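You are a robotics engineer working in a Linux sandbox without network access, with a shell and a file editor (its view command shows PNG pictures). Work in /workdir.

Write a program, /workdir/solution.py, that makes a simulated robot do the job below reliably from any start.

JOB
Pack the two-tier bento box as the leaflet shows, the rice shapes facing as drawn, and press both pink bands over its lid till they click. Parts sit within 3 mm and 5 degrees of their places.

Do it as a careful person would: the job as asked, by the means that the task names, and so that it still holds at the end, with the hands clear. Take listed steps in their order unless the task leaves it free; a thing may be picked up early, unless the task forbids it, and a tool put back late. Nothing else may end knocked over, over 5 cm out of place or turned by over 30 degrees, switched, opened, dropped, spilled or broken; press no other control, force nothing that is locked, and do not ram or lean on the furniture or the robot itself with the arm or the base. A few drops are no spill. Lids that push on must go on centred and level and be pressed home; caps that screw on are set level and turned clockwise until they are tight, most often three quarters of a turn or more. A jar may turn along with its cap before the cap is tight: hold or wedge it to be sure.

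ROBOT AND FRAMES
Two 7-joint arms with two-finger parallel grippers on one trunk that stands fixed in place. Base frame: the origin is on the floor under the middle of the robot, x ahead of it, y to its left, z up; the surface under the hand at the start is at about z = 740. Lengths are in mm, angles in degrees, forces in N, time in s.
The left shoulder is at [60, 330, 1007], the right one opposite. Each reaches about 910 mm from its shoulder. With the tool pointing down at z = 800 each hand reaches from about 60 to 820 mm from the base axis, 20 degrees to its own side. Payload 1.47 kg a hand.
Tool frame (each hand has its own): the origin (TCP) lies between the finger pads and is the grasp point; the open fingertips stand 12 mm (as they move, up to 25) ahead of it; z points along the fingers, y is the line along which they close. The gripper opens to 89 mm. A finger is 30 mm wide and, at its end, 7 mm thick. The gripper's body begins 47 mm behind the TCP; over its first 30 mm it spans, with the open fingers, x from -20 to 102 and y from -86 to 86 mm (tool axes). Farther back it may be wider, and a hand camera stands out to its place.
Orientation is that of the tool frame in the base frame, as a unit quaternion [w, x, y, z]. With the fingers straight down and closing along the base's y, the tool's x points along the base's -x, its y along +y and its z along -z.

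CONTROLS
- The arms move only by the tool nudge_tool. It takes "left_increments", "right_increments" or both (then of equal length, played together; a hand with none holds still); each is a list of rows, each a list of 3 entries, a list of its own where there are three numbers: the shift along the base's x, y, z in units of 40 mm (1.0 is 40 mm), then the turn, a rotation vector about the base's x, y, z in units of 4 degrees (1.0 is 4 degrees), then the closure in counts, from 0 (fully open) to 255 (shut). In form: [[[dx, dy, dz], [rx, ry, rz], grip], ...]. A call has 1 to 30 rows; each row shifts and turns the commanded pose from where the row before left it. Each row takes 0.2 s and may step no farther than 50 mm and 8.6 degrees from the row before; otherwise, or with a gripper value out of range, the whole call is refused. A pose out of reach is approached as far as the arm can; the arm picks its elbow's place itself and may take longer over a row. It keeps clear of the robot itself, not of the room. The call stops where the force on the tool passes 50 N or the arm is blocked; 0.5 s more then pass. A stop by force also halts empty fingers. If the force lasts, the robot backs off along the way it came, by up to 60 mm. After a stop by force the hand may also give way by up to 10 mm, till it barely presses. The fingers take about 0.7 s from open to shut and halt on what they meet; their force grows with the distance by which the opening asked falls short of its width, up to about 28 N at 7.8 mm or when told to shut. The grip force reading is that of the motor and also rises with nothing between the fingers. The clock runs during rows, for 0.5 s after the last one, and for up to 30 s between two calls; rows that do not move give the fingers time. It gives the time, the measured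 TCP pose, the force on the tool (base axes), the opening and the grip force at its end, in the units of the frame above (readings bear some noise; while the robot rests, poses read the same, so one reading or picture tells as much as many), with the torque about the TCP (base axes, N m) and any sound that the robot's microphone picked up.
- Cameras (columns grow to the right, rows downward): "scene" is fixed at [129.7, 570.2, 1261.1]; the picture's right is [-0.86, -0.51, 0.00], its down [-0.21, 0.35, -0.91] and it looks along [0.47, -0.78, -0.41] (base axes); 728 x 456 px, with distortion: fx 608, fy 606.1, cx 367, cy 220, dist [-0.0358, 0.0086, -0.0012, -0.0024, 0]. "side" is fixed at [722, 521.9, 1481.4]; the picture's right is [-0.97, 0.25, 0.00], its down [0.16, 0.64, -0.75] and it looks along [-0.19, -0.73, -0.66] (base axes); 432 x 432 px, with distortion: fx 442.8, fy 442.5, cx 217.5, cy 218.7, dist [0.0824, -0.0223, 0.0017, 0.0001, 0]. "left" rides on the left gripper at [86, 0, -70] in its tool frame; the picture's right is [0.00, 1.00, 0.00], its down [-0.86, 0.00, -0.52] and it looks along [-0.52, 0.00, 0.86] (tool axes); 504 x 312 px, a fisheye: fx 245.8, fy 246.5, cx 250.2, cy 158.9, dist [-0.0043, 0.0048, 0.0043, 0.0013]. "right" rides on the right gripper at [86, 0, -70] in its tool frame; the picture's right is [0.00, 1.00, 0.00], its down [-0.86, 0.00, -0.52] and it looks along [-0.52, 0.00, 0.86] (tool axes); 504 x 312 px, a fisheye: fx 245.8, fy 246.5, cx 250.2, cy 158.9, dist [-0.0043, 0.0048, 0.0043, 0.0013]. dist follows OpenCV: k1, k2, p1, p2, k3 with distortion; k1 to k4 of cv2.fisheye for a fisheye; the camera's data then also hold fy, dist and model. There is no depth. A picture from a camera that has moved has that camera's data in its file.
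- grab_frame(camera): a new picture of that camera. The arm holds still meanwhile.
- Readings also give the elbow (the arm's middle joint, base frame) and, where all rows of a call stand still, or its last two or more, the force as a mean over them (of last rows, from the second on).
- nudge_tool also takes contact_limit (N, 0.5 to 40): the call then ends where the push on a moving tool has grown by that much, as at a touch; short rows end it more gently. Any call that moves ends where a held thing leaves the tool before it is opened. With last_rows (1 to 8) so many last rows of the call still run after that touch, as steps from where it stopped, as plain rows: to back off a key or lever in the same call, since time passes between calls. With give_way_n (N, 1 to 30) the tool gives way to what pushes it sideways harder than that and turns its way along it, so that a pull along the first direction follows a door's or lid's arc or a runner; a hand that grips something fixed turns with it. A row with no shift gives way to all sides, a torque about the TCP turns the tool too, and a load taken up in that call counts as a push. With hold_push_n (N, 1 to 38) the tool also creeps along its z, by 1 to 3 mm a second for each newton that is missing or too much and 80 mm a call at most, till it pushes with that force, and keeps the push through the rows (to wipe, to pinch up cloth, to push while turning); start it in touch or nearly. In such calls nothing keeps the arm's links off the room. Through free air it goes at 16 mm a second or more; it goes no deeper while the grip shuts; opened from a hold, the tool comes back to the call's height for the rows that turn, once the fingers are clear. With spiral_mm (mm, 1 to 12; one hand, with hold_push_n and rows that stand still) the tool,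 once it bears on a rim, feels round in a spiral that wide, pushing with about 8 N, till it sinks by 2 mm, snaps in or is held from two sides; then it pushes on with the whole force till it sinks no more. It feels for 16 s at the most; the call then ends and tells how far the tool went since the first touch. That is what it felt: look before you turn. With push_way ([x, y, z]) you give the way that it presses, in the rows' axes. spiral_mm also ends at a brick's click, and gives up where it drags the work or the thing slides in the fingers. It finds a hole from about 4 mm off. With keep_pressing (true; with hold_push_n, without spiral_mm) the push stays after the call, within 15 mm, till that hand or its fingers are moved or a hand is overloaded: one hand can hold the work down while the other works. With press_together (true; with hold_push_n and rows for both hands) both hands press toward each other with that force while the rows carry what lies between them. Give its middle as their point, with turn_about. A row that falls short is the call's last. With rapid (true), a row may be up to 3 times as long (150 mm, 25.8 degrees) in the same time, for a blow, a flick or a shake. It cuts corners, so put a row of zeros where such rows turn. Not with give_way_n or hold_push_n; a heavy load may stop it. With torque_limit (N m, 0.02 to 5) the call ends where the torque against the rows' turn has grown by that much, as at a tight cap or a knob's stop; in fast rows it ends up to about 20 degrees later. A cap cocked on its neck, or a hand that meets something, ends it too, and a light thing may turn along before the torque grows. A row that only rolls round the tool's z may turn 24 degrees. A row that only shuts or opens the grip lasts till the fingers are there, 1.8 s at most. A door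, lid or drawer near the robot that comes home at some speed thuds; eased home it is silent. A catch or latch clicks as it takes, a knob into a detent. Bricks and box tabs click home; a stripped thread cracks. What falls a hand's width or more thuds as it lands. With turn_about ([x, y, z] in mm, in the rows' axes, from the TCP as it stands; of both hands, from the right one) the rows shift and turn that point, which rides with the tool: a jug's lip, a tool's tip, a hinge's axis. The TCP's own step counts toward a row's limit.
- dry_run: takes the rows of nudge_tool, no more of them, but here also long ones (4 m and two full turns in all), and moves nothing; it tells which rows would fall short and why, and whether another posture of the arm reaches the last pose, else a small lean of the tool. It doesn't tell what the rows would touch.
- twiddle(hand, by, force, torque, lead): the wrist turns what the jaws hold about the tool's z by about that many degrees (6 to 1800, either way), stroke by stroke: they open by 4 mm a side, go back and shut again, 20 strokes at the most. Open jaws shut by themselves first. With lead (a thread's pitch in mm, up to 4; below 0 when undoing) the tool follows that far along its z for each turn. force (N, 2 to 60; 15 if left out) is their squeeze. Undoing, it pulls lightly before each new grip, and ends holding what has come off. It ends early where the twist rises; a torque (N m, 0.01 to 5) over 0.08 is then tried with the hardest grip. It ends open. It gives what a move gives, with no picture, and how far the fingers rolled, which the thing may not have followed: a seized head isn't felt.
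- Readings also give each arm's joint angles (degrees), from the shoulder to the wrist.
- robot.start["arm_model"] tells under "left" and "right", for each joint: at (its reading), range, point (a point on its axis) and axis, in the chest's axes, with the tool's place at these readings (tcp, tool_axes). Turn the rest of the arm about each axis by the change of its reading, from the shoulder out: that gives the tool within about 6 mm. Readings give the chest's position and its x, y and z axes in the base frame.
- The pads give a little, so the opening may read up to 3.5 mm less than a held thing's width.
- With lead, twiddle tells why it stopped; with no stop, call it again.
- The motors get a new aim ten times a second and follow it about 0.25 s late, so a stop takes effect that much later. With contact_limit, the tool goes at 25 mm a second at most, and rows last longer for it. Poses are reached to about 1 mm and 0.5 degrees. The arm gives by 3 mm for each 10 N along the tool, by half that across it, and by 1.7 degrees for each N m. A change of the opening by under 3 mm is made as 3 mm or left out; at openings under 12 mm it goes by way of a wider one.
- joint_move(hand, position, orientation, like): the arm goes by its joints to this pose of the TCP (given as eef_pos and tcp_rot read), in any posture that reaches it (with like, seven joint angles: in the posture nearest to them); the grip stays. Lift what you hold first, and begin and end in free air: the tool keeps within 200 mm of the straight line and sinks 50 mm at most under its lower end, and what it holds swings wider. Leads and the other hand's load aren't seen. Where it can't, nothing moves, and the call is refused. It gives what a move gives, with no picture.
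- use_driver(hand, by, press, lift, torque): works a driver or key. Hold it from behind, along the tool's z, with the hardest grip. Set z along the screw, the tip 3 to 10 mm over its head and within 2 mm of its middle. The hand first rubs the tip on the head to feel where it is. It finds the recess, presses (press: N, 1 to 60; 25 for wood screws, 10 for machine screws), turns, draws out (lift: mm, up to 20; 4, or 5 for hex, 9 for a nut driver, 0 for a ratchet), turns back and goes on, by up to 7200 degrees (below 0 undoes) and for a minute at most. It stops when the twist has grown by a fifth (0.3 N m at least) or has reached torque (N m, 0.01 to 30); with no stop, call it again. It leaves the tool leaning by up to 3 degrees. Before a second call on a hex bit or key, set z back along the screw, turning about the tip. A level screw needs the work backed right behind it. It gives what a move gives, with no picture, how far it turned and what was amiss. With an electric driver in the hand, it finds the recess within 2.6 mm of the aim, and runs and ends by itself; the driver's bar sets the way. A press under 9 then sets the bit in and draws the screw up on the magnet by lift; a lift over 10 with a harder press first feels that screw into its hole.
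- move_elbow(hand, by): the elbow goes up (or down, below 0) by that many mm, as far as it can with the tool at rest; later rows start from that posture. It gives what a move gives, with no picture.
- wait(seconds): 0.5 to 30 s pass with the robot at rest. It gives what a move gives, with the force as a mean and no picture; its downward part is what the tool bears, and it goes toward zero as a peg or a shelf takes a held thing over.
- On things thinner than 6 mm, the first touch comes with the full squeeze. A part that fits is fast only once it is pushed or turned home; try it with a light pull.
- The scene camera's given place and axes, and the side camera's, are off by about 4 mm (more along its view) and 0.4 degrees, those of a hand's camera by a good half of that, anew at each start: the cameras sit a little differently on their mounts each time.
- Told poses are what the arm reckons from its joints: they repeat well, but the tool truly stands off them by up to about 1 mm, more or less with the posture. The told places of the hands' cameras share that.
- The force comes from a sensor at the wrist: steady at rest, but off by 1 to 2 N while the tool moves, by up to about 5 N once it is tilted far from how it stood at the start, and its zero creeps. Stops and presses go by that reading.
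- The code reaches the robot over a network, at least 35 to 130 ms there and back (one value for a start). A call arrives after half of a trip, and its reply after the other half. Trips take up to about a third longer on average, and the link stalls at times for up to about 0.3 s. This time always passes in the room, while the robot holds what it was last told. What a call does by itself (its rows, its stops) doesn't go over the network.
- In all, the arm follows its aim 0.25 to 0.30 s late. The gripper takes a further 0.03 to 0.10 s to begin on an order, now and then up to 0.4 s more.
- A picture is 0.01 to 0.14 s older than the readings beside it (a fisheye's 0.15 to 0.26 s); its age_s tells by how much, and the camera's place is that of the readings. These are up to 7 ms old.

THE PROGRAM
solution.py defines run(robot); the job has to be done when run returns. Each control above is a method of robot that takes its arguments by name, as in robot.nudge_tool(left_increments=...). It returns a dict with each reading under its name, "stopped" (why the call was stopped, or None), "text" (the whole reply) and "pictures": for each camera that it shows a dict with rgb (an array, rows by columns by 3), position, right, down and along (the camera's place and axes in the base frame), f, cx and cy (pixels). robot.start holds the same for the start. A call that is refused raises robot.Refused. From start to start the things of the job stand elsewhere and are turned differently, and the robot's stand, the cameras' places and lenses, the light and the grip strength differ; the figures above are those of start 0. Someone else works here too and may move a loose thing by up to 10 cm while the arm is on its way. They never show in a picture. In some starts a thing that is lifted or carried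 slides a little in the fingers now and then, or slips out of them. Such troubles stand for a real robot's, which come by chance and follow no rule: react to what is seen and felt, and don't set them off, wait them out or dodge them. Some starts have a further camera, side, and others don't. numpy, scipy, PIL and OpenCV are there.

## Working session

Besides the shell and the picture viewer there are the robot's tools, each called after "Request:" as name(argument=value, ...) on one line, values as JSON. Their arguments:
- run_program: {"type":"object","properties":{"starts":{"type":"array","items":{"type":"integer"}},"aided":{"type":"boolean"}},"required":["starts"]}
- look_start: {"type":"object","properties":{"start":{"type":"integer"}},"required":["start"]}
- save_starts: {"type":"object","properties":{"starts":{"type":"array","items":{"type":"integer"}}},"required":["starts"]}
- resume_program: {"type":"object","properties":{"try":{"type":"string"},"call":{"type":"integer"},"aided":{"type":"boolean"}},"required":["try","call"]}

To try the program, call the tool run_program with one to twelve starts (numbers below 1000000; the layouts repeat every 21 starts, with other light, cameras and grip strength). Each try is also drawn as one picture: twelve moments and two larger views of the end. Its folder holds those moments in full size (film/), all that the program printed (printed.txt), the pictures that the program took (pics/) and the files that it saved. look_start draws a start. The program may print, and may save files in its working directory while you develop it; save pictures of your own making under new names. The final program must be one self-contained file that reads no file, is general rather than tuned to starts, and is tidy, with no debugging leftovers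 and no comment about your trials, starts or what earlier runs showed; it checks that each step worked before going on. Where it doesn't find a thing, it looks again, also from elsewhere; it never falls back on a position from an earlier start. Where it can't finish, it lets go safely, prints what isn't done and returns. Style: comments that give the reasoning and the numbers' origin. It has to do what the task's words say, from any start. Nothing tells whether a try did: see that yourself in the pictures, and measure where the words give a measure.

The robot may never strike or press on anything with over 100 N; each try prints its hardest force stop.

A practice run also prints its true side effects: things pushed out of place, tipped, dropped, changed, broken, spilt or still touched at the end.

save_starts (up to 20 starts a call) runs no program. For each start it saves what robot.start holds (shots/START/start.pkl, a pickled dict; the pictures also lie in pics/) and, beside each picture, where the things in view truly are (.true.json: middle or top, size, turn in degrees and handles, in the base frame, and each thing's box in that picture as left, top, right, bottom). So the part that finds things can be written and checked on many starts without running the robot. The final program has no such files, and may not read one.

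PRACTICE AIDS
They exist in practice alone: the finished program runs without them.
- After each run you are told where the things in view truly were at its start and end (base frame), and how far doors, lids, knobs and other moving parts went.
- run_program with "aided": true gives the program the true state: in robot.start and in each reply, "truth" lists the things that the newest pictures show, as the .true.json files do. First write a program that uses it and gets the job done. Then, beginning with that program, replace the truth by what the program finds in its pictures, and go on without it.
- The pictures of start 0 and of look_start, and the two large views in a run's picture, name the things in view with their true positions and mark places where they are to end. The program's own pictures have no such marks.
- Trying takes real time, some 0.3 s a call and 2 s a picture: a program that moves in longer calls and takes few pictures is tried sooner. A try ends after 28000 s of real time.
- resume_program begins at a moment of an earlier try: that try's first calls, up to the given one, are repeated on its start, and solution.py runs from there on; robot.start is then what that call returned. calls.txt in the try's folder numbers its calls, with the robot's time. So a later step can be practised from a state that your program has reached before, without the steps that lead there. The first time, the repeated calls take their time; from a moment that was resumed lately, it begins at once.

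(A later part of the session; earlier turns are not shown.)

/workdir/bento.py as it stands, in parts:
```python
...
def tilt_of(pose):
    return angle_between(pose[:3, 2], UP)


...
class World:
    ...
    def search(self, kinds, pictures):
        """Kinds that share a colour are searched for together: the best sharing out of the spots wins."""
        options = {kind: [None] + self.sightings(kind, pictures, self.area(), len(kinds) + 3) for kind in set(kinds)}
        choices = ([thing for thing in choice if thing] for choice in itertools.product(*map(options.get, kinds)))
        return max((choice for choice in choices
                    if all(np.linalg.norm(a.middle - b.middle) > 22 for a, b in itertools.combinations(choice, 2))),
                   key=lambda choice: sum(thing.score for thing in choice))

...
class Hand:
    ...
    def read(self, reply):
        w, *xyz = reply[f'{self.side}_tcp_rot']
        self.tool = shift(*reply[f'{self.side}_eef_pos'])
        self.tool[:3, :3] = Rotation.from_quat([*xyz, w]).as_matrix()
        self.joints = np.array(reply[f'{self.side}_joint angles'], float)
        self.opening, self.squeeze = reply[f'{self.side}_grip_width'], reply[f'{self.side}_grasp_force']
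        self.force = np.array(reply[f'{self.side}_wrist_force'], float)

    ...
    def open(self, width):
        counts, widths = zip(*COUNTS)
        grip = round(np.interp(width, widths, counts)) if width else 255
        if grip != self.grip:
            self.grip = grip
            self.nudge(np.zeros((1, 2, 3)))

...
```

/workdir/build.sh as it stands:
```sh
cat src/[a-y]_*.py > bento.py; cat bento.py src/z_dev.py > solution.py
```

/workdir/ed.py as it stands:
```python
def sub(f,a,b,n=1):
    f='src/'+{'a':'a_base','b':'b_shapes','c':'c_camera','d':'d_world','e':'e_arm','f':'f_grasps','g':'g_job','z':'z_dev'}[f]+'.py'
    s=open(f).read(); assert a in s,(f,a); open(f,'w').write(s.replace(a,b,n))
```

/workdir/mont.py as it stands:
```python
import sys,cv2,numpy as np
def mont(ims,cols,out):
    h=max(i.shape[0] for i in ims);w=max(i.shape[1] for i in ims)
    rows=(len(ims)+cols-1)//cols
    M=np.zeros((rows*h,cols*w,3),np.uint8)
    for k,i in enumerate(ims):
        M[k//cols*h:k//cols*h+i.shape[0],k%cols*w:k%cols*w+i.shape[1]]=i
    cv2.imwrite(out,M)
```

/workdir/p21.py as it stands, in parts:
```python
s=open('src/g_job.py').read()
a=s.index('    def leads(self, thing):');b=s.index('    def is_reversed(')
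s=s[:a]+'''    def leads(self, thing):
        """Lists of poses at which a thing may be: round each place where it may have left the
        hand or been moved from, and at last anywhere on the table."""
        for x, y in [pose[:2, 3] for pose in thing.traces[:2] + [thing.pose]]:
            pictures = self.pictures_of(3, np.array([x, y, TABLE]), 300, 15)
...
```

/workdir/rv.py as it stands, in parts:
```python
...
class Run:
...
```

Request:
run_program(starts=[44,48,55,23,60,61,62,63], aided=true)

```text
start 44: the program ran to its end; ended at 380 s after 253 calls; force stops 0; side effects: none; picture: runs/046_start44/film.png
truly, at the start (base frame, mm): bento box middle [669.0, -218.0, 763.0], turned -88.0 degrees; upper bento tier middle [766.0, 22.0, 766.0], turned 104.0 degrees; bento lid middle [800.0, -225.0, 760.0], turned -92.0 degrees; green divider middle [621.0, 39.0, 764.0], turned -84.0 degrees; green divider middle [625.0, -1.0, 764.0], turned -84.0 degrees; green divider middle [629.0, -41.0, 764.0], turned -84.0 degrees; green divider middle [633.0, -80.0, 764.0], turned -84.0 degrees; heart onigiri middle [538.0, -438.0, 762.0], turned 136.0 degrees; heart onigiri middle [574.0, -527.0, 762.0], turned 35.0 degrees; triangle onigiri middle [826.0, -516.0, 762.0], turned 81.0 degrees; orange food cup middle [547.0, -114.0, 750.0], turned -12.0 degrees; omelette roll middle [610.0, -421.0, 762.0], turned -57.0 degrees; orange food cup middle [654.0, -524.0, 759.0], turned -17.0 degrees; omelette roll middle [691.0, -422.0, 762.0], turned -5.0 degrees; cherry tomato middle [405.0, -381.0, 752.0], turned 85.0 degrees; meatball middle [837.0, -342.0, 753.0], turned -27.0 degrees
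truly, at the end (base frame, mm): bento box middle [355.0, -25.0, 762.0], turned -90.0 degrees; upper bento tier middle [766.0, 22.0, 766.0], turned 104.0 degrees; bento lid middle [800.0, -225.0, 760.0], turned -92.0 degrees; green divider middle [355.0, -53.0, 760.0], turned -90.0 degrees; green divider middle [355.0, 3.0, 760.0], turned 90.0 degrees; green divider middle [629.0, -41.0, 764.0], turned -84.0 degrees; green divider middle [633.0, -80.0, 764.0], turned -84.0 degrees; heart onigiri middle [355.0, 33.0, 757.0], turned -89.0 degrees; heart onigiri middle [574.0, -527.0, 762.0], turned 35.0 degrees; triangle onigiri middle [357.0, -213.0, 753.0], turned 45.0 degrees; orange food cup middle [547.0, -114.0, 750.0], turned -12.0 degrees; omelette roll middle [610.0, -421.0, 762.0], turned -57.0 degrees; orange food cup middle [654.0, -524.0, 759.0], turned -17.0 degrees; omelette roll middle [691.0, -422.0, 762.0], turned -5.0 degrees; cherry tomato middle [405.0, -381.0, 752.0], turned 85.0 degrees; meatball middle [837.0, -342.0, 753.0], turned -27.0 degrees
CRASH ^^^^^^^^^^^^^^^^^^^^^
TypeError: slice indices must be integers or None or have an __index__ method

end 380s calls 253 pics 43 real 353

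start 48: the program ran to its end; ended at 1413 s after 1030 calls; force stops 0; side effects: none; picture: runs/046_start48/film.png
truly, at the start (base frame, mm): bento box middle [667.0, -130.0, 763.0], turned -92.0 degrees; upper bento tier middle [771.0, 99.0, 766.0], turned -105.0 degrees; bento lid middle [800.0, -125.0, 760.0], turned -92.0 degrees; green divider middle [579.0, 146.0, 764.0], turned -60.0 degrees; green divider middle [599.0, 111.0, 764.0], turned -60.0 degrees; green divider middle [619.0, 77.0, 764.0], turned -60.0 degrees; green divider middle [640.0, 42.0, 764.0], turned -60.0 degrees; heart onigiri middle [732.0, -265.0, 762.0], turned 75.0 degrees; heart onigiri middle [501.0, -36.0, 753.0], turned -156.0 degrees; triangle onigiri middle [385.0, -340.0, 753.0], turned 18.0 degrees; orange food cup middle [455.0, -381.0, 750.0], turned -47.0 degrees; omelette roll middle [687.0, -415.0, 762.0], turned 96.0 degrees; orange food cup middle [621.0, -263.0, 759.0], turned -133.0 degrees; omelette roll middle [577.0, -389.0, 762.0], turned -60.0 degrees; cherry tomato middle [592.0, -468.0, 752.0], turned 47.0 degrees; meatball middle [884.0, -387.0, 752.0], turned -175.0 degrees
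truly, at the end (base frame, mm): bento box middle [338.0, -35.0, 762.0], turned -91.0 degrees; upper bento tier middle [338.0, -35.0, 804.0], turned -91.0 degrees; bento lid middle [338.0, -35.0, 843.0], turned -92.0 degrees; green divider middle [338.0, -63.0, 761.0], turned -91.0 degrees; green divider middle [339.0, -7.0, 760.0], turned -91.0 degrees; green divider middle [339.0, -7.0, 805.0], turned -91.0 degrees; green divider middle [338.0, -64.0, 805.0], turned -91.0 degrees; heart onigiri middle [337.0, -92.0, 757.0], turned -91.0 degrees; heart onigiri middle [339.0, 23.0, 757.0], turned -92.0 degrees; triangle onigiri middle [343.0, -35.0, 757.0], turned -91.0 degrees; orange food cup middle [318.0, 21.0, 799.0], turned -151.0 degrees; omelette roll middle [316.0, -35.0, 802.0], turned 96.0 degrees; orange food cup middle [361.0, 20.0, 799.0], turned 17.0 degrees; omelette roll middle [359.0, -35.0, 802.0], turned -91.0 degrees; cherry tomato middle [317.0, 22.0, 806.0], turned 103.0 degrees; meatball middle [361.0, 20.0, 805.0], turned -73.0 degrees
end 1413s calls 1030 pics 140 real 1140

start 55: the program ran to its end; ended at 290 s after 203 calls; force stops 0; side effects: none; picture: runs/046_start55/film.png
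truly, at the start (base frame, mm): bento box middle [670.0, -125.0, 763.0], turned -90.0 degrees; upper bento tier middle [740.0, 123.0, 766.0], turned -52.0 degrees; bento lid middle [800.0, -125.0, 760.0], turned -92.0 degrees; green divider middle [530.0, 161.0, 764.0], turned -61.0 degrees; green divider middle [549.0, 126.0, 764.0], turned -61.0 degrees; green divider middle [568.0, 91.0, 764.0], turned -61.0 degrees; green divider middle [587.0, 56.0, 764.0], turned -61.0 degrees; heart onigiri middle [439.0, -198.0, 753.0], turned -86.0 degrees; heart onigiri middle [559.0, -343.0, 762.0], turned -176.0 degrees; triangle onigiri middle [644.0, -409.0, 762.0], turned 35.0 degrees; orange food cup middle [458.0, -389.0, 750.0], turned -73.0 degrees; omelette roll middle [435.0, -327.0, 753.0], turned -177.0 degrees; orange food cup middle [762.0, -405.0, 759.0], turned -14.0 degrees; omelette roll middle [644.0, -286.0, 762.0], turned -107.0 degrees; cherry tomato middle [871.0, -389.0, 752.0], turned -22.0 degrees; meatball middle [801.0, -227.0, 753.0], turned -173.0 degrees
truly, at the end (base frame, mm): bento box middle [340.0, -37.0, 763.0], turned -90.0 degrees; upper bento tier middle [740.0, 123.0, 766.0], turned -52.0 degrees; bento lid middle [800.0, -125.0, 760.0], turned -92.0 degrees; green divider middle [530.0, 161.0, 764.0], turned -61.0 degrees; green divider middle [549.0, 126.0, 764.0], turned -61.0 degrees; green divider middle [340.0, -8.0, 760.0], turned -90.0 degrees; green divider middle [340.0, -65.0, 760.0], turned -90.0 degrees; heart onigiri middle [341.0, -208.0, 753.0], turned -106.0 degrees; heart onigiri middle [559.0, -343.0, 762.0], turned -176.0 degrees; triangle onigiri middle [644.0, -409.0, 762.0], turned 35.0 degrees; orange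 food cup middle [458.0, -389.0, 750.0], turned -73.0 degrees; omelette roll middle [435.0, -327.0, 753.0], turned -177.0 degrees; orange food cup middle [762.0, -405.0, 759.0], turned -14.0 degrees; omelette roll middle [644.0, -286.0, 762.0], turned -107.0 degrees; cherry tomato middle [871.0, -389.0, 752.0], turned -22.0 degrees; meatball middle [801.0, -227.0, 753.0], turned -173.0 degrees
CRASH ^^^^^^^^^^^^^^^^^^^^^
TypeError: slice indices must be integers or None or have an __index__ method

end 290s calls 203 pics 34 real 279

start 23: the program ran to its end; ended at 1083 s after 745 calls; force stops 0; side effects: none; picture: runs/046_start23/film.png
truly, at the start (base frame, mm): bento box middle [669.0, -218.0, 763.0], turned -88.0 degrees; upper bento tier middle [766.0, 22.0, 766.0], turned 104.0 degrees; bento lid middle [800.0, -225.0, 760.0], turned -92.0 degrees; green divider middle [621.0, 39.0, 764.0], turned -84.0 degrees; green divider middle [625.0, -1.0, 764.0], turned -84.0 degrees; green divider middle [629.0, -41.0, 764.0], turned -84.0 degrees; green divider middle [633.0, -80.0, 764.0], turned -84.0 degrees; heart onigiri middle [538.0, -438.0, 762.0], turned 136.0 degrees; heart onigiri middle [574.0, -527.0, 762.0], turned 35.0 degrees; triangle onigiri middle [826.0, -516.0, 762.0], turned 81.0 degrees; orange food cup middle [547.0, -114.0, 750.0], turned -12.0 degrees; omelette roll middle [610.0, -421.0, 762.0], turned -57.0 degrees; orange food cup middle [654.0, -524.0, 759.0], turned -17.0 degrees; omelette roll middle [691.0, -422.0, 762.0], turned -5.0 degrees; cherry tomato middle [405.0, -381.0, 752.0], turned 85.0 degrees; meatball middle [837.0, -342.0, 753.0], turned -27.0 degrees
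truly, at the end (base frame, mm): bento box middle [341.0, -37.0, 762.0], turned -90.0 degrees; upper bento tier middle [342.0, -37.0, 804.0], turned 90.0 degrees; bento lid middle [800.0, -225.0, 760.0], turned -92.0 degrees; green divider middle [342.0, -8.0, 805.0], turned -90.0 degrees; green divider middle [341.0, -9.0, 760.0], turned 90.0 degrees; green divider middle [342.0, -65.0, 760.0], turned 90.0 degrees; green divider middle [342.0, -65.0, 805.0], turned 90.0 degrees; heart onigiri middle [341.0, 20.0, 757.0], turned -90.0 degrees; heart onigiri middle [341.0, -95.0, 757.0], turned -90.0 degrees; triangle onigiri middle [340.0, -34.0, 757.0], turned 30.0 degrees; orange food cup middle [364.0, 21.0, 799.0], turned -161.0 degrees; omelette roll middle [610.0, -421.0, 762.0], turned -57.0 degrees; orange food cup middle [320.0, 20.0, 799.0], turned -123.0 degrees; omelette roll middle [691.0, -422.0, 762.0], turned -5.0 degrees; cherry tomato middle [319.0, 21.0, 805.0], turned 114.0 degrees; meatball middle [366.0, 20.0, 806.0], turned 79.0 degrees
CRASH ^^^^^^^^^^^^^^^^^^^^^
TypeError: slice indices must be integers or None or have an __index__ method

end 1083s calls 745 pics 108 real 881

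start 60: the program ran to its end; ended at 893 s after 647 calls; force stops 0; side effects: none; picture: runs/046_start60/film.png
truly, at the start (base frame, mm): bento box middle [670.0, -125.0, 763.0], turned -90.0 degrees; upper bento tier middle [739.0, 129.0, 766.0], turned -88.0 degrees; bento lid middle [795.0, -120.0, 760.0], turned -93.0 degrees; green divider middle [576.0, 122.0, 764.0], turned -71.0 degrees; green divider middle [589.0, 84.0, 764.0], turned -71.0 degrees; green divider middle [601.0, 46.0, 764.0], turned -71.0 degrees; green divider middle [614.0, 9.0, 764.0], turned -71.0 degrees; heart onigiri middle [808.0, -285.0, 762.0], turned -10.0 degrees; heart onigiri middle [412.0, -267.0, 753.0], turned -146.0 degrees; triangle onigiri middle [551.0, -349.0, 762.0], turned -85.0 degrees; orange food cup middle [724.0, -278.0, 759.0], turned -39.0 degrees; omelette roll middle [445.0, -184.0, 753.0], turned 148.0 degrees; orange food cup middle [803.0, -425.0, 759.0], turned 95.0 degrees; omelette roll middle [929.0, -379.0, 753.0], turned -167.0 degrees; cherry tomato middle [599.0, -452.0, 752.0], turned 45.0 degrees; meatball middle [672.0, -337.0, 761.0], turned 9.0 degrees
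truly, at the end (base frame, mm): bento box middle [341.0, -36.0, 762.0], turned -90.0 degrees; upper bento tier middle [340.0, -35.0, 804.0], turned -90.0 degrees; bento lid middle [795.0, -120.0, 760.0], turned -93.0 degrees; green divider middle [340.0, -63.0, 805.0], turned -90.0 degrees; green divider middle [341.0, -64.0, 760.0], turned -90.0 degrees; green divider middle [341.0, -7.0, 760.0], turned -90.0 degrees; green divider middle [341.0, -6.0, 805.0], turned -90.0 degrees; heart onigiri middle [341.0, -93.0, 757.0], turned -90.0 degrees; heart onigiri middle [340.0, 21.0, 757.0], turned -90.0 degrees; triangle onigiri middle [339.0, -39.0, 757.0], turned 150.0 degrees; orange food cup middle [361.0, 23.0, 799.0], turned -176.0 degrees; omelette roll middle [361.0, -35.0, 802.0], turned 146.0 degrees; orange food cup middle [319.0, 24.0, 799.0], turned -24.0 degrees; omelette roll middle [930.0, -374.0, 753.0], turned -167.0 degrees; cherry tomato middle [319.0, 22.0, 805.0], turned 15.0 degrees; meatball middle [361.0, 22.0, 805.0], turned -20.0 degrees
CRASH ^^^^^^^^^^^^^^^^^^^^^
TypeError: slice indices must be integers or None or have an __index__ method

end 893s calls 647 pics 94 real 736

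start 61: the program ran to its end; ended at 1399 s after 951 calls; force stops 0; side effects: none; picture: runs/046_start61/film.png
truly, at the start (base frame, mm): bento box middle [670.0, -125.0, 763.0], turned -90.0 degrees; upper bento tier middle [768.0, 91.0, 766.0], turned -85.0 degrees; bento lid middle [800.0, -125.0, 760.0], turned -92.0 degrees; green divider middle [624.0, 165.0, 764.0], turned -83.0 degrees; green divider middle [629.0, 125.0, 764.0], turned -83.0 degrees; green divider middle [634.0, 86.0, 764.0], turned -83.0 degrees; green divider middle [639.0, 46.0, 764.0], turned -83.0 degrees; heart onigiri middle [422.0, -16.0, 753.0], turned 63.0 degrees; heart onigiri middle [504.0, -215.0, 753.0], turned 113.0 degrees; triangle onigiri middle [563.0, -21.0, 753.0], turned -92.0 degrees; orange food cup middle [408.0, -178.0, 750.0], turned 111.0 degrees; omelette roll middle [684.0, -287.0, 762.0], turned -122.0 degrees; orange food cup middle [469.0, -293.0, 750.0], turned 66.0 degrees; omelette roll middle [676.0, -463.0, 753.0], turned 102.0 degrees; cherry tomato middle [382.0, -364.0, 752.0], turned 52.0 degrees; meatball middle [857.0, -428.0, 752.0], turned -50.0 degrees
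truly, at the end (base frame, mm): bento box middle [300.0, 104.0, 762.0], turned -91.0 degrees; upper bento tier middle [300.0, 104.0, 804.0], turned 89.0 degrees; bento lid middle [300.0, 104.0, 843.0], turned 89.0 degrees; green divider middle [300.0, 133.0, 760.0], turned -91.0 degrees; green divider middle [299.0, 76.0, 760.0], turned -90.0 degrees; green divider middle [300.0, 133.0, 805.0], turned -91.0 degrees; green divider middle [299.0, 76.0, 805.0], turned -91.0 degrees; heart onigiri middle [300.0, 161.0, 757.0], turned -90.0 degrees; heart onigiri middle [299.0, 47.0, 757.0], turned -91.0 degrees; triangle onigiri middle [298.0, 100.0, 757.0], turned 150.0 degrees; orange food cup middle [323.0, 161.0, 799.0], turned -26.0 degrees; omelette roll middle [321.0, 104.0, 802.0], turned -107.0 degrees; orange food cup middle [278.0, 161.0, 799.0], turned -70.0 degrees; omelette roll middle [278.0, 105.0, 802.0], turned 117.0 degrees; cherry tomato middle [279.0, 162.0, 805.0], turned -10.0 degrees; meatball middle [323.0, 160.0, 805.0], turned 74.0 degrees
end 1399s calls 951 pics 132 real 1115

start 62: the program ran to its end; ended at 243 s after 169 calls; force stops 0; side effects: none; picture: runs/046_start62/film.png
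truly, at the start (base frame, mm): bento box middle [670.0, -125.0, 763.0], turned -90.0 degrees; upper bento tier middle [748.0, 120.0, 766.0], turned -83.0 degrees; bento lid middle [791.0, -131.0, 760.0], turned -88.0 degrees; green divider middle [600.0, 187.0, 764.0], turned -96.0 degrees; green divider middle [596.0, 147.0, 764.0], turned -96.0 degrees; green divider middle [592.0, 108.0, 764.0], turned -96.0 degrees; green divider middle [587.0, 68.0, 764.0], turned -96.0 degrees; heart onigiri middle [531.0, -37.0, 753.0], turned 162.0 degrees; heart onigiri middle [623.0, -458.0, 757.0], turned -60.0 degrees; triangle onigiri middle [527.0, -211.0, 753.0], turned -177.0 degrees; orange food cup middle [446.0, -390.0, 750.0], turned 101.0 degrees; omelette roll middle [757.0, -419.0, 762.0], turned 109.0 degrees; orange food cup middle [823.0, -406.0, 759.0], turned 98.0 degrees; omelette roll middle [581.0, -296.0, 762.0], turned 121.0 degrees; cherry tomato middle [760.0, -307.0, 761.0], turned -20.0 degrees; meatball middle [462.0, -222.0, 752.0], turned 29.0 degrees
truly, at the end (base frame, mm): bento box middle [367.0, -17.0, 763.0], turned -97.0 degrees; upper bento tier middle [748.0, 120.0, 766.0], turned -83.0 degrees; bento lid middle [791.0, -131.0, 760.0], turned -88.0 degrees; green divider middle [600.0, 188.0, 764.0], turned -96.0 degrees; green divider middle [596.0, 148.0, 764.0], turned -96.0 degrees; green divider middle [592.0, 108.0, 764.0], turned -96.0 degrees; green divider middle [580.0, 84.0, 759.0], turned 169.0 degrees; heart onigiri middle [531.0, -37.0, 753.0], turned 162.0 degrees; heart onigiri middle [623.0, -458.0, 757.0], turned -60.0 degrees; triangle onigiri middle [527.0, -211.0, 753.0], turned -177.0 degrees; orange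 food cup middle [446.0, -390.0, 750.0], turned 101.0 degrees; omelette roll middle [757.0, -419.0, 762.0], turned 109.0 degrees; orange food cup middle [823.0, -406.0, 759.0], turned 98.0 degrees; omelette roll middle [581.0, -296.0, 762.0], turned 121.0 degrees; cherry tomato middle [760.0, -307.0, 761.0], turned -20.0 degrees; meatball middle [462.0, -222.0, 752.0], turned 29.0 degrees
CRASH ^^^^^^^^^^^^^^^^^^^^^
TypeError: slice indices must be integers or None or have an __index__ method

end 243s calls 169 pics 28 real 241

start 63: the program ran to its end; ended at 1205 s after 844 calls; force stops 0; side effects: none; picture: runs/046_start63/film.png
truly, at the start (base frame, mm): bento box middle [670.0, -225.0, 763.0], turned -90.0 degrees; upper bento tier middle [762.0, 23.0, 766.0], turned 99.0 degrees; bento lid middle [794.0, -211.0, 760.0], turned -90.0 degrees; green divider middle [504.0, 0.0, 764.0], turned -82.0 degrees; green divider middle [509.0, -39.0, 764.0], turned -82.0 degrees; green divider middle [515.0, -79.0, 764.0], turned -82.0 degrees; green divider middle [520.0, -119.0, 764.0], turned -82.0 degrees; heart onigiri middle [647.0, -405.0, 762.0], turned 13.0 degrees; heart onigiri middle [379.0, -505.0, 753.0], turned -75.0 degrees; triangle onigiri middle [527.0, -314.0, 753.0], turned -70.0 degrees; orange food cup middle [371.0, -341.0, 750.0], turned 97.0 degrees; omelette roll middle [649.0, -483.0, 762.0], turned -76.0 degrees; orange food cup middle [752.0, -361.0, 759.0], turned -114.0 degrees; omelette roll middle [536.0, -462.0, 762.0], turned -120.0 degrees; cherry tomato middle [447.0, -453.0, 752.0], turned -81.0 degrees; meatball middle [743.0, -566.0, 752.0], turned -60.0 degrees
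truly, at the end (base frame, mm): bento box middle [340.0, -35.0, 762.0], turned -90.0 degrees; upper bento tier middle [340.0, -34.0, 804.0], turned 90.0 degrees; bento lid middle [794.0, -211.0, 760.0], turned -90.0 degrees; green divider middle [340.0, -63.0, 760.0], turned -90.0 degrees; green divider middle [340.0, -6.0, 760.0], turned -90.0 degrees; green divider middle [340.0, -6.0, 805.0], turned -90.0 degrees; green divider middle [340.0, -62.0, 805.0], turned -90.0 degrees; heart onigiri middle [339.0, -92.0, 757.0], turned -90.0 degrees; heart onigiri middle [339.0, 22.0, 757.0], turned -90.0 degrees; triangle onigiri middle [343.0, -35.0, 757.0], turned -90.0 degrees; orange food cup middle [363.0, 24.0, 799.0], turned 6.0 degrees; omelette roll middle [318.0, -34.0, 802.0], turned -59.0 degrees; orange food cup middle [317.0, 23.0, 799.0], turned 141.0 degrees; omelette roll middle [361.0, -34.0, 802.0], turned -103.0 degrees; cherry tomato middle [318.0, 23.0, 805.0], turned -50.0 degrees; meatball middle [363.0, 21.0, 805.0], turned -14.0 degrees
CRASH ~~~~~~~~~~~~~~~~~~^~~~~~~~~~~~~~
TypeError: can't multiply sequence by non-int of type 'numpy.bool'

end 1205s calls 844 pics 116 real 968
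```

```bash
cd /workdir && cat > p28.py <<'E'
from ed import sub
sub('g',"""        thing.fallen |= tilt_of(thing.pose) > 50
""","""        if tilt_of(thing.pose) > 50:
            thing.fallen = True
""")
E
python p28.py; grep -n "unseated\|\.fallen\|\.steady\|\.missing" src/[a-y]*.py | grep -v "^src/b" | cut -c1-170; python sm.py 046 900
```

```text
src/d_world.py:79:    if not thing.fallen:
src/d_world.py:232:        if thing.fallen and thing.kind == 'band':
src/d_world.py:234:        if thing.fallen and (perch := self.perch(thing, carry(pose, thing.shape.skin))) not in rises:
src/d_world.py:277:        roughs = best(standing, 3) + best(lying, 1 + 2 * thing.fallen)
src/d_world.py:283:                starts += self.set_down(thing, shift(*carry(start, 23 * UP)) @ OVER) * thing.fallen
src/d_world.py:285:        if not thing.fallen or self.gap(shift(z=12) @ level.pose, shape.bounds, (thing,), 10) >= 10:
src/d_world.py:311:                thing.fallen = fallen
src/d_world.py:334:            return [sighting.pose for sighting in self.sightings(thing.kind, pictures, area, 4, thing.fallen)[:2]]
src/f_grasps.py:207:               for grasp in usable if thing.fallen and grasp.jaws.wide > grasp.jaws.width]
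src/g_job.py:141:        result, near = (Fit(None), []) if thing.missing else self.examine(thing, was)
src/g_job.py:151:        thing.steady = bool(thing.pictures) and distance(was, result.pose) < 3
src/g_job.py:152:        thing.pose, thing.pictures, thing.missing, thing.traces = result.pose, near, False, []
src/g_job.py:154:            thing.fallen = True
src/g_job.py:155:        if thing.fallen and thing.kind in SLICES and self.is_reversed(thing, was):
src/g_job.py:226:        if not (seen and distance(here.pose, thing.pose) < 9 or thing.steady):
src/g_job.py:256:            self.hand.load, thing.fallen, thing.unseated = None, True, thing.kind in FEEL
src/g_job.py:261:                thing.pose, thing.missing = self.world.set_down(thing, thing.traces[0])[-1], True
src/g_job.py:393:                    key=lambda thing: (thing.passed_over, not thing.fallen, distance(thing.pose, holder.pose)))
src/g_job.py:458:        thing.unseated |= not hand.press() if step.kind == 'band' else high > 2.5 and not food
src/g_job.py:494:            thing.unseated = hand.tool[2, 3] - tool[2, 3] > 3 or thing.kind == 'band' and not hand.press()
src/g_job.py:496:            if thing.unseated:
src/g_job.py:498:        return not thing.unseated
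src/g_job.py:518:                pose = result.pose if result.merit > (1.2 if thing.fallen else .6) * SURE else None
src/g_job.py:563:            if clicked or near and (not thing.unseated or self.press_home(thing)):
src/g_job.py:568:                thing.missing = thing.fallen = True
## 23 1083s worst 506.1 roll BAD ['lid 496.0 y2 t0', 'roll 456.9 y0 t0', 'roll 506.1 y0 t0'] own:
   884:DRAG meatballx4; 1062:jaws missed roll
## 44 380s worst 621.4 cup BAD ['tier 413.7 y14 t0', 'lid 487.9 y2 t0', 'divider 274.3 y6 t0', 'divider 279.3 y6 t0', 'heart 496.0 y125 t0', 'trian 191.0 y15 t0', 'cup 224.5 y0 t0', 'roll 459.7 y0 t0', 'cup 621.4 y0 t0', 'roll 506.5 y0 t0', 'tomato 419.1 y0 t0', 'meatball 593.2 y0 t0'] own:
   128:right arm stopped on its way; 131:box has slipped out; 325:right hand did not get there
## 48 1408s worst 1.7 meatball BAD [] own: fish0.5 pot0.1 band0. band1.2
   888:right arm stopped on its way; 891:tomato has slipped out; 905:DRAG tomatox2; 1145:right hand did not get there
## 55 290s worst 687.4 tomato BAD ['tier 430.8 y38 t0', 'lid 468.3 y2 t0', 'divider 254.8 y29 t0', 'divider 248.6 y29 t0', 'heart 114.0 y16 t0', 'heart 331.6 y86 t0', 'trian 484.5 y5 t0', 'cup 420.2 y0 t0', 'roll 299.2 y0 t0', 'cup 584.0 y0 t0', 'roll 376.6 y0 t0', 'tomato 687.4 y0 t0', 'meatball 504.2 y0 t0'] own:
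   267:jaws missed heart
## 60 893s worst 660.5 roll BAD ['lid 461.7 y3 t0', 'roll 660.5 y0 t0'] own:
   865:something is in way at roll
## 61 1394s worst 1.5 cup BAD [] own: fish0.9 pot0.6 band0.3 band1.2
   816:DRAG meatballx2
## 62 243s worst 615.8 cup BAD ['tier 404.9 y14 t0', 'lid 439.1 y9 t0', 'divider 289.8 y1 t0', 'divider 263.9 y1 t0', 'divider 241.8 y1 t0', 'divider 221.9 y86 t90', 'heart 174.7 y101 t0', 'heart 465.8 y37 t20', 'trian 248.2 y40 t0', 'cup 430.0 y0 t0', 'roll 543.5 y0 t0', 'cup 615.8 y0 t0', 'roll 336.9 y0 t0', 'tomato 536.6 y0 t0', 'meatball 267.4 y0 t0'] own:
   177:divider does not go inx2
## 63 1205s worst 486.9 lid BAD ['lid 486.9 y0 t0'] own: fish1.6
   
```

```bash
cd /workdir && sh build.sh; cat f.sh; RUN=046; . ./f.sh; f 23 840 1083 "inspect|drag|SETB|Setback|missed|grasp" 210
```

```text
f () 
{ 
    awk -v a=$2 -v b=$3 '{t=$1+0} t>=a&&t<=b' runs/${RUN}_start$1/log.txt | grep -E "$4" | sed -E 's/ c[0-9]+//; s/\.0([], ])/\1/g; s/ +/ /g; s/ m[0-9.]+ e[0-9.]+ w[0-9.]+//; s/ err.*//' | cut -c1-${5:-120}
}
1062s p103 SETBACK the jaws missed the roll
```

```bash
cd /workdir && RUN=046; . ./f.sh; f 62 130 243 "." 200 | head -70
```

```text
132s p15 load 4 26 
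134s p15 release 339.9,-37.1,740.5 y89.8 t0.2 [-0.7 -0.8 2.6] 25.7
136s p15 weak 14 14.8 0.1
141s p16 stack 341,-36.1,740 y-90.2 t0 | true [340, -36, 763] y-90 t0
141s p16 == divider (-28.3, 0, 4)
150s p18 locate divider 587.2,68.1,748 y83.7 t0 m0.51 | true [587, 68, 764] y-96 t0
150s p18 take right 587.2,68.1,794.6 y173.7 t0 [17 4 0 12]
158s p19 hover 587.5,68.3,747.8 y83.6 t0 | true [587, 68, 764] y-96 t0
160s p19 grip 4 25.8 [0. 0.2 0. ]
173s p20 stack 340.3,-35.4,740 y-90.4 t0 | true [340, -36, 763] y-90 t0
173s p20 load 4 25.8 | true [349, -8, 796] y-90 t50
177s p20 .. nudge_tool stopped in row 3 (right hand): touch [([341.3, -6, 839.3], [-0.2, 0, 0.5])]
177s p20 SETBACK the divider does not go in
179s p20 == divider (-28.3, 0, 4)
182s p21 stack 339.5,-36,740 y-90.2 t0 | true [339, -37, 763] y-90 t0
182s p21 load 4 25.6 | true [347, -8, 796] y-90 t46
186s p21 .. nudge_tool stopped in row 3 (right hand): touch [([340.3, -6.9, 837.5], [0, 0.3, -0.2])]
186s p21 SETBACK the divider does not go in
188s p21 == divider (-28.3, 0, 4)
199s p21 .. nudge_tool stopped in row 4 (right hand): touch [([587.5, 67.3, 817.6], [-0.1, 0.2, 0.3])]
199s p21 release 587.7,67.1,770.8 y83.7 t0.3 [-0.1 0.2 0.3] 25.6
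201s p21 weak 12 12.8 0.0
243s p28 in w
```

```bash
cd /workdir && RUN=046; . ./f.sh; f 23 800 1083 "." 170 | grep -v "stack\|weak" | head -60; OMP_NUM_THREADS=1 python - <<'E'
from rv import *
R=Run('046_62')
for n in (20,21): print(R.F[n]['tool'][:3,3])
mont([cv2.imread(R.files[n-1]) for n in (19,20,21,22)],2,'v/a.png')
E
```

```text
813s p76 drift [ 32.6 6.7 -32.2 1.3 -10. -6.7 7.6] elbow 56 gap 44 off 0.4
818s p76 load 26.4 5 
820s p76 release 379.5,-258.1,740.2 y60.2 t0.2 [ 0.5 0.4 -0.4] 4.3
834s p78 locate meatball 380.5,-257.7,740 y60.2 t0 m0.60 | true [380, -257, 753] y33 t76
834s p78 take right 380.5,-257.7,781.5 y135.2 t0 [38. 24.4 21.6 24.8]
841s p79 hover 380.6,-258,739.9 y60.2 t0 | true [380, -257, 753] y33 t76
843s p79 grip 23.6 3.5 [0. 0.7 0.2]
860s p80 load 23.6 3.6 | true [327, 17, 862] y78 t77
865s p80 release 363.3,18.4,794 y105.3 t0.1 [ 0.2 0.4 -0.3] 3.0
884s p83 RESULT meatball [3.2 0. ] 2.2,2.3,0 y0 t0 mo0.29 true [0.8 1.7] y-12 t76 z787.0
884s p83 RESULT cup [1.1 0. ] 0.7,0.9,0 y-0 t0 true [ 0.1 -0.3] y-251 t0 z789.0
884s p83 DRAG meatball
889s p83 .. nudge_tool stopped in row 5 (right hand): touch [([365.7, 17.4, 842], [0.3, 0.7, 1.1])]
911s p86 RESULT meatball [2.8 0. ] 0.8,2.7,0 y0 t0 mo0.29 true [0.8 1.7] y-12 t76 z787.0
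911s p86 RESULT cup [0.8 0. ] -0.1,0.8,0 y-0 t0 true [ 0.1 -0.2] y-251 t0 z789.0
911s p86 DRAG meatball
916s p86 .. nudge_tool stopped in row 5 (right hand): touch [([365.5, 18.3, 842.1], [-0.1, 0, 1.1])]
938s p89 RESULT meatball [2.3 0. ] -0.7,-2.2,-0 y0 t0 mo0.29 true [-1.2 -3.3] y-18 t99 z787.0
938s p89 RESULT cup [0.2 0. ] -0.2,0,0 y-0 t0 true [-0.9 -0.2] y-250 t0 z789.0
938s p89 DRAG meatball
944s p89 .. nudge_tool stopped in row 5 (right hand): touch [([361.8, 19.8, 842.4], [-0.2, 0.2, 1.8])]
964s p92 RESULT meatball [2.5 0. ] -1.1,-2.2,0 y-0 t0 mo0.30 true [-1.2 -3.1] y-19 t100 z787.0
964s p92 RESULT cup [0.6 0. ] -0.6,-0.1,0 y-0 t0 true [-0.9 -0.3] y-251 t0 z789.0
964s p92 DRAG meatball
970s p92 .. nudge_tool stopped in row 5 (right hand): touch [([360.8, 20.4, 842.3], [-0.2, 0.3, 1])]
992s p95 RESULT meatball [3.9 0. ] 0.5,3.8,0 y0 t0 mo0.28 true [0.8 2.7] y-11 t76 z787.0
992s p95 RESULT cup [1.5 0. ] -0.4,1.4,0 y-0 t0 true [-0.9 0.9] y-251 t0 z789.0
992s p95 == tomato (-56.7, -21.5, 11.5)
1002s p97 locate tomato 405.5,-380.7,740 y-0 t0 m0.58 | true [405, -381, 752] y85 t0
1002s p97 take right 405.5,-380.7,781.5 y150 t0 [38. 23.8 21. 24.2]
1010s p98 hover 406.1,-380.9,739.8 y0 t0 | true [405, -381, 752] y85 t0
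1013s p98 grip 22.3 3 [ 0. 0.4 -0.1]
1029s p99 load 22.3 3.2 | true [319, 18, 861] y115 t0
1034s p99 release 320.1,19.5,794.2 y30.1 t0.4 [-0.4 0.4 -0.1] 4.2
1042s p100 RESULT tomato [1.5 0. ] -1.3,-0.8,0 y-0 t0 mo0.34 true [-1.4 -1.4] y24 t0 z793.0
1042s p100 RESULT cup [0.7 0. ] 0.2,-0.6,0 y-0 t0 true [-0.1 -0.4] y-213 t0 z789.0
1042s p100 == roll (0, 21.5, 10)
1052s p102 locate roll 609.6,-421.2,749 y-0 t0 m0.44 | true [610, -421, 762] y-57 t0
1052s p102 take right 609.6,-421.2,792.9 y165 t0 [47. 35.3 33. 37.5]
1059s p103 hover 610,-421,748.9 y-0 t0 | true [610, -421, 762] y-57 t0
1062s p103 SETBACK the jaws missed the roll
1065s p103 == roll (0, 21.5, 10)
1083s p108 in w
[341.4  -7.3 850.2]
[340.8  -7.1 849.6]
```

View /workdir/v/a.png

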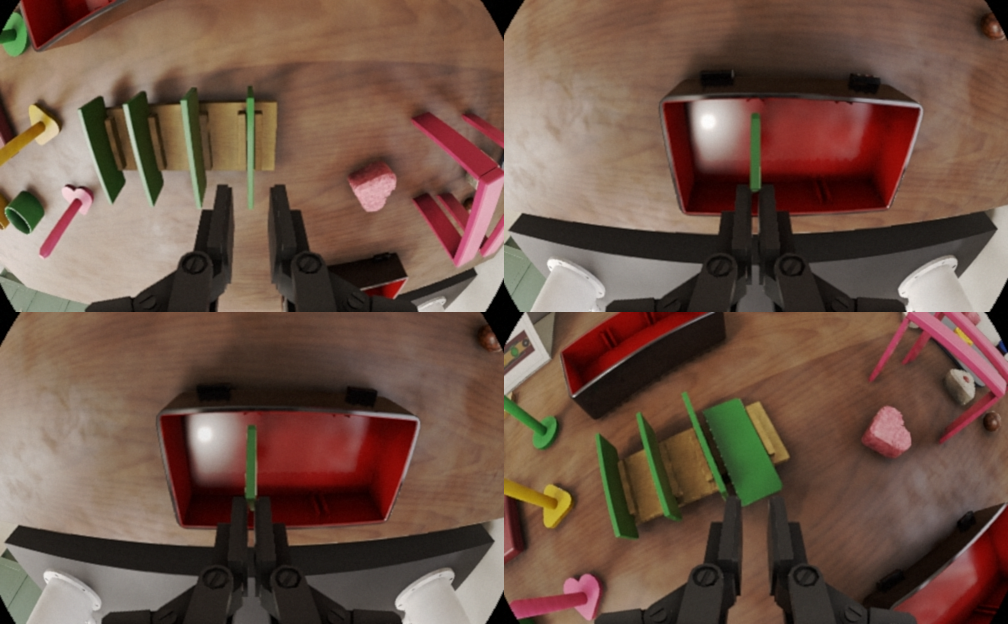

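```bash
cd /workdir && cat > bs.py <<'E'
import glob,re,sys,numpy as np
for kind in ('meatball','tomato'):
    A=[]
    for f in sorted(sum((glob.glob(f'runs/{r}_start*/log.txt') for r in sys.argv[1:]),[])):
        L=open(f).read().split('\n');seq=[];tk=None
        for i,l in enumerate(L):
            if f'locate {kind}' in l: lt=re.findall(r't(\d+)',l)[-1]
            if f'RESULT {kind}' in l:
                m=re.search(r'\] ([-\d.]+),([-\d.]+),.*true \[ *([-\d.]+) +([-\d.]+) *\] y\S+ t(\d+)',l)
                c=re.search(r'RESULT cup.*?\] ([-\d.]+),([-\d.]+),',L[i+1]+L[i+2]+L[i+3]+L[i+4])
                if m: seq.append([float(x) for x in m.groups()]+([float(x) for x in c.groups()] if c else [np.nan]*2))
            if f'DRAG {kind}' in l: seq.append('D')
        if seq and seq[0]!='D':
            A.append(seq[0][:4])
            if 'D' in seq or np.hypot(*seq[0][2:4])>1.8: print(f[5:-8],kind[:4],lt,' '.join(s if s=='D' else f'({s[0]},{s[1]}|{s[2]},{s[3]} t{s[4]:.0f} c{s[5]},{s[6]})' for s in seq))
    A=np.array(A);print(kind,len(A),np.median(A,0),A.std(0),(A[:,:2]-A[:,2:]).mean(0),(A[:,:2]-A[:,2:]).std(0))
E
python bs.py 040 043 044 045 046
```

```text
040_start42 meat 0 (0.8,-1.9|1.4,-2.4 t0 cnan,nan) (0.5,-2.0|1.0,-2.5 t0 cnan,nan)
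040_start44 meat 76 (2.4,2.0|2.1,1.5 t76 cnan,nan) D (1.5,1.8|1.1,1.5 t76 cnan,nan) D (1.5,2.0|1.1,1.5 t76 cnan,nan) D (0.4,1.6|0.1,0.5 t76 cnan,nan) (1.1,0.6|1.1,0.6 t76 cnan,nan)
044_start55 meat 104 (-3.4,0.4|-2.3,0.4 t79 c0.0,0.2) D (-3.7,0.1|-2.3,0.5 t76 c-0.5,-0.2) D (-2.9,-0.4|-1.3,0.5 t76 c0.6,-0.7) D (-0.4,-0.7|-1.9,0.0 t76 c2.5,-0.5) D (-2.4,-0.4|-1.8,0.1 t76 c0.9,-0.8) D (-2.7,-0.0|-1.9,0.0 t76 c1.0,-0.4) D (-3.4,-1.7|-3.5,-2.0 t76 c3.0,-2.3) D (-3.4,-0.2|-3.5,-0.1 t76 c0.0,-0.8) D (-4.4,0.3|-2.8,-0.0 t76 c-1.2,0.1) D (-4.3,0.1|-2.8,-0.0 t76 c-0.7,-0.2) (-2.8,0.4|-3.1,0.1 t76 c1.9,0.0)
044_start59 meat 0 (2.1,-0.1|1.7,0.6 t0 c1.1,0.1) (1.9,-0.1|0.8,-0.1 t0 c1.5,-0.1)
046_start23 meat 76 (2.2,2.3|0.8,1.7 t76 c0.7,0.9) D (0.8,2.7|0.8,1.7 t76 c-0.1,0.8) D (-0.7,-2.2|-1.2,-3.3 t99 c-0.2,0.0) D (-1.1,-2.2|-1.2,-3.1 t100 c-0.6,-0.1) D (0.5,3.8|0.8,2.7 t76 c-0.4,1.4)
046_start61 meat 0 (2.5,0.7|1.9,1.1 t0 c0.5,0.4) D (1.7,0.7|1.9,0.9 t0 c0.1,0.3) (2.2,0.4|1.5,-0.1 t0 c0.7,0.4) D (1.0,0.8|1.6,0.2 t0 c0.0,0.4)
meatball 24 [ 0.75 -0.2   0.6  -0.15] [1.22655089 1.04039923 0.99414082 1.03692253] [ 0.43333333 -0.08333333] [0.7536946  0.53903205]
040_start46 toma 0 (0.7,1.0|0.5,1.0 t0 cnan,nan) D (-0.9,1.9|-1.3,1.6 t0 cnan,nan)
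043_start49 toma 0 (-0.8,-0.5|-1.2,-0.8 t0 c2.2,-0.4) D (-0.7,-0.6|-1.1,-1.0 t0 c2.1,-0.1) (-1.0,-0.1|-1.0,-0.4 t0 c1.9,0.3)
044_start58 toma 0 (-0.8,-1.2|-1.3,-2.4 t0 c1.3,-0.9) (-0.5,-1.2|-1.1,-1.0 t0 c1.0,-1.0)
046_start23 toma 0 (-1.3,-0.8|-1.4,-1.4 t0 c0.2,-0.6)
046_start48 toma 106 (6.1,-3.0|5.7,-1.5 t107 c3.4,-2.9) D (1.7,-3.3|1.7,-2.6 t106 c3.0,-2.8) D (0.7,-1.2|-0.3,-0.5 t106 c1.6,-0.8) (0.5,-1.4|-0.0,-0.2 t106 c1.3,-0.5)
tomato 24 [-0.3  -0.1  -0.55 -0.15] [1.40423467 0.83065194 1.39462634 0.81798363] [0.37083333 0.02916667] [0.45869304 0.68097918]
```

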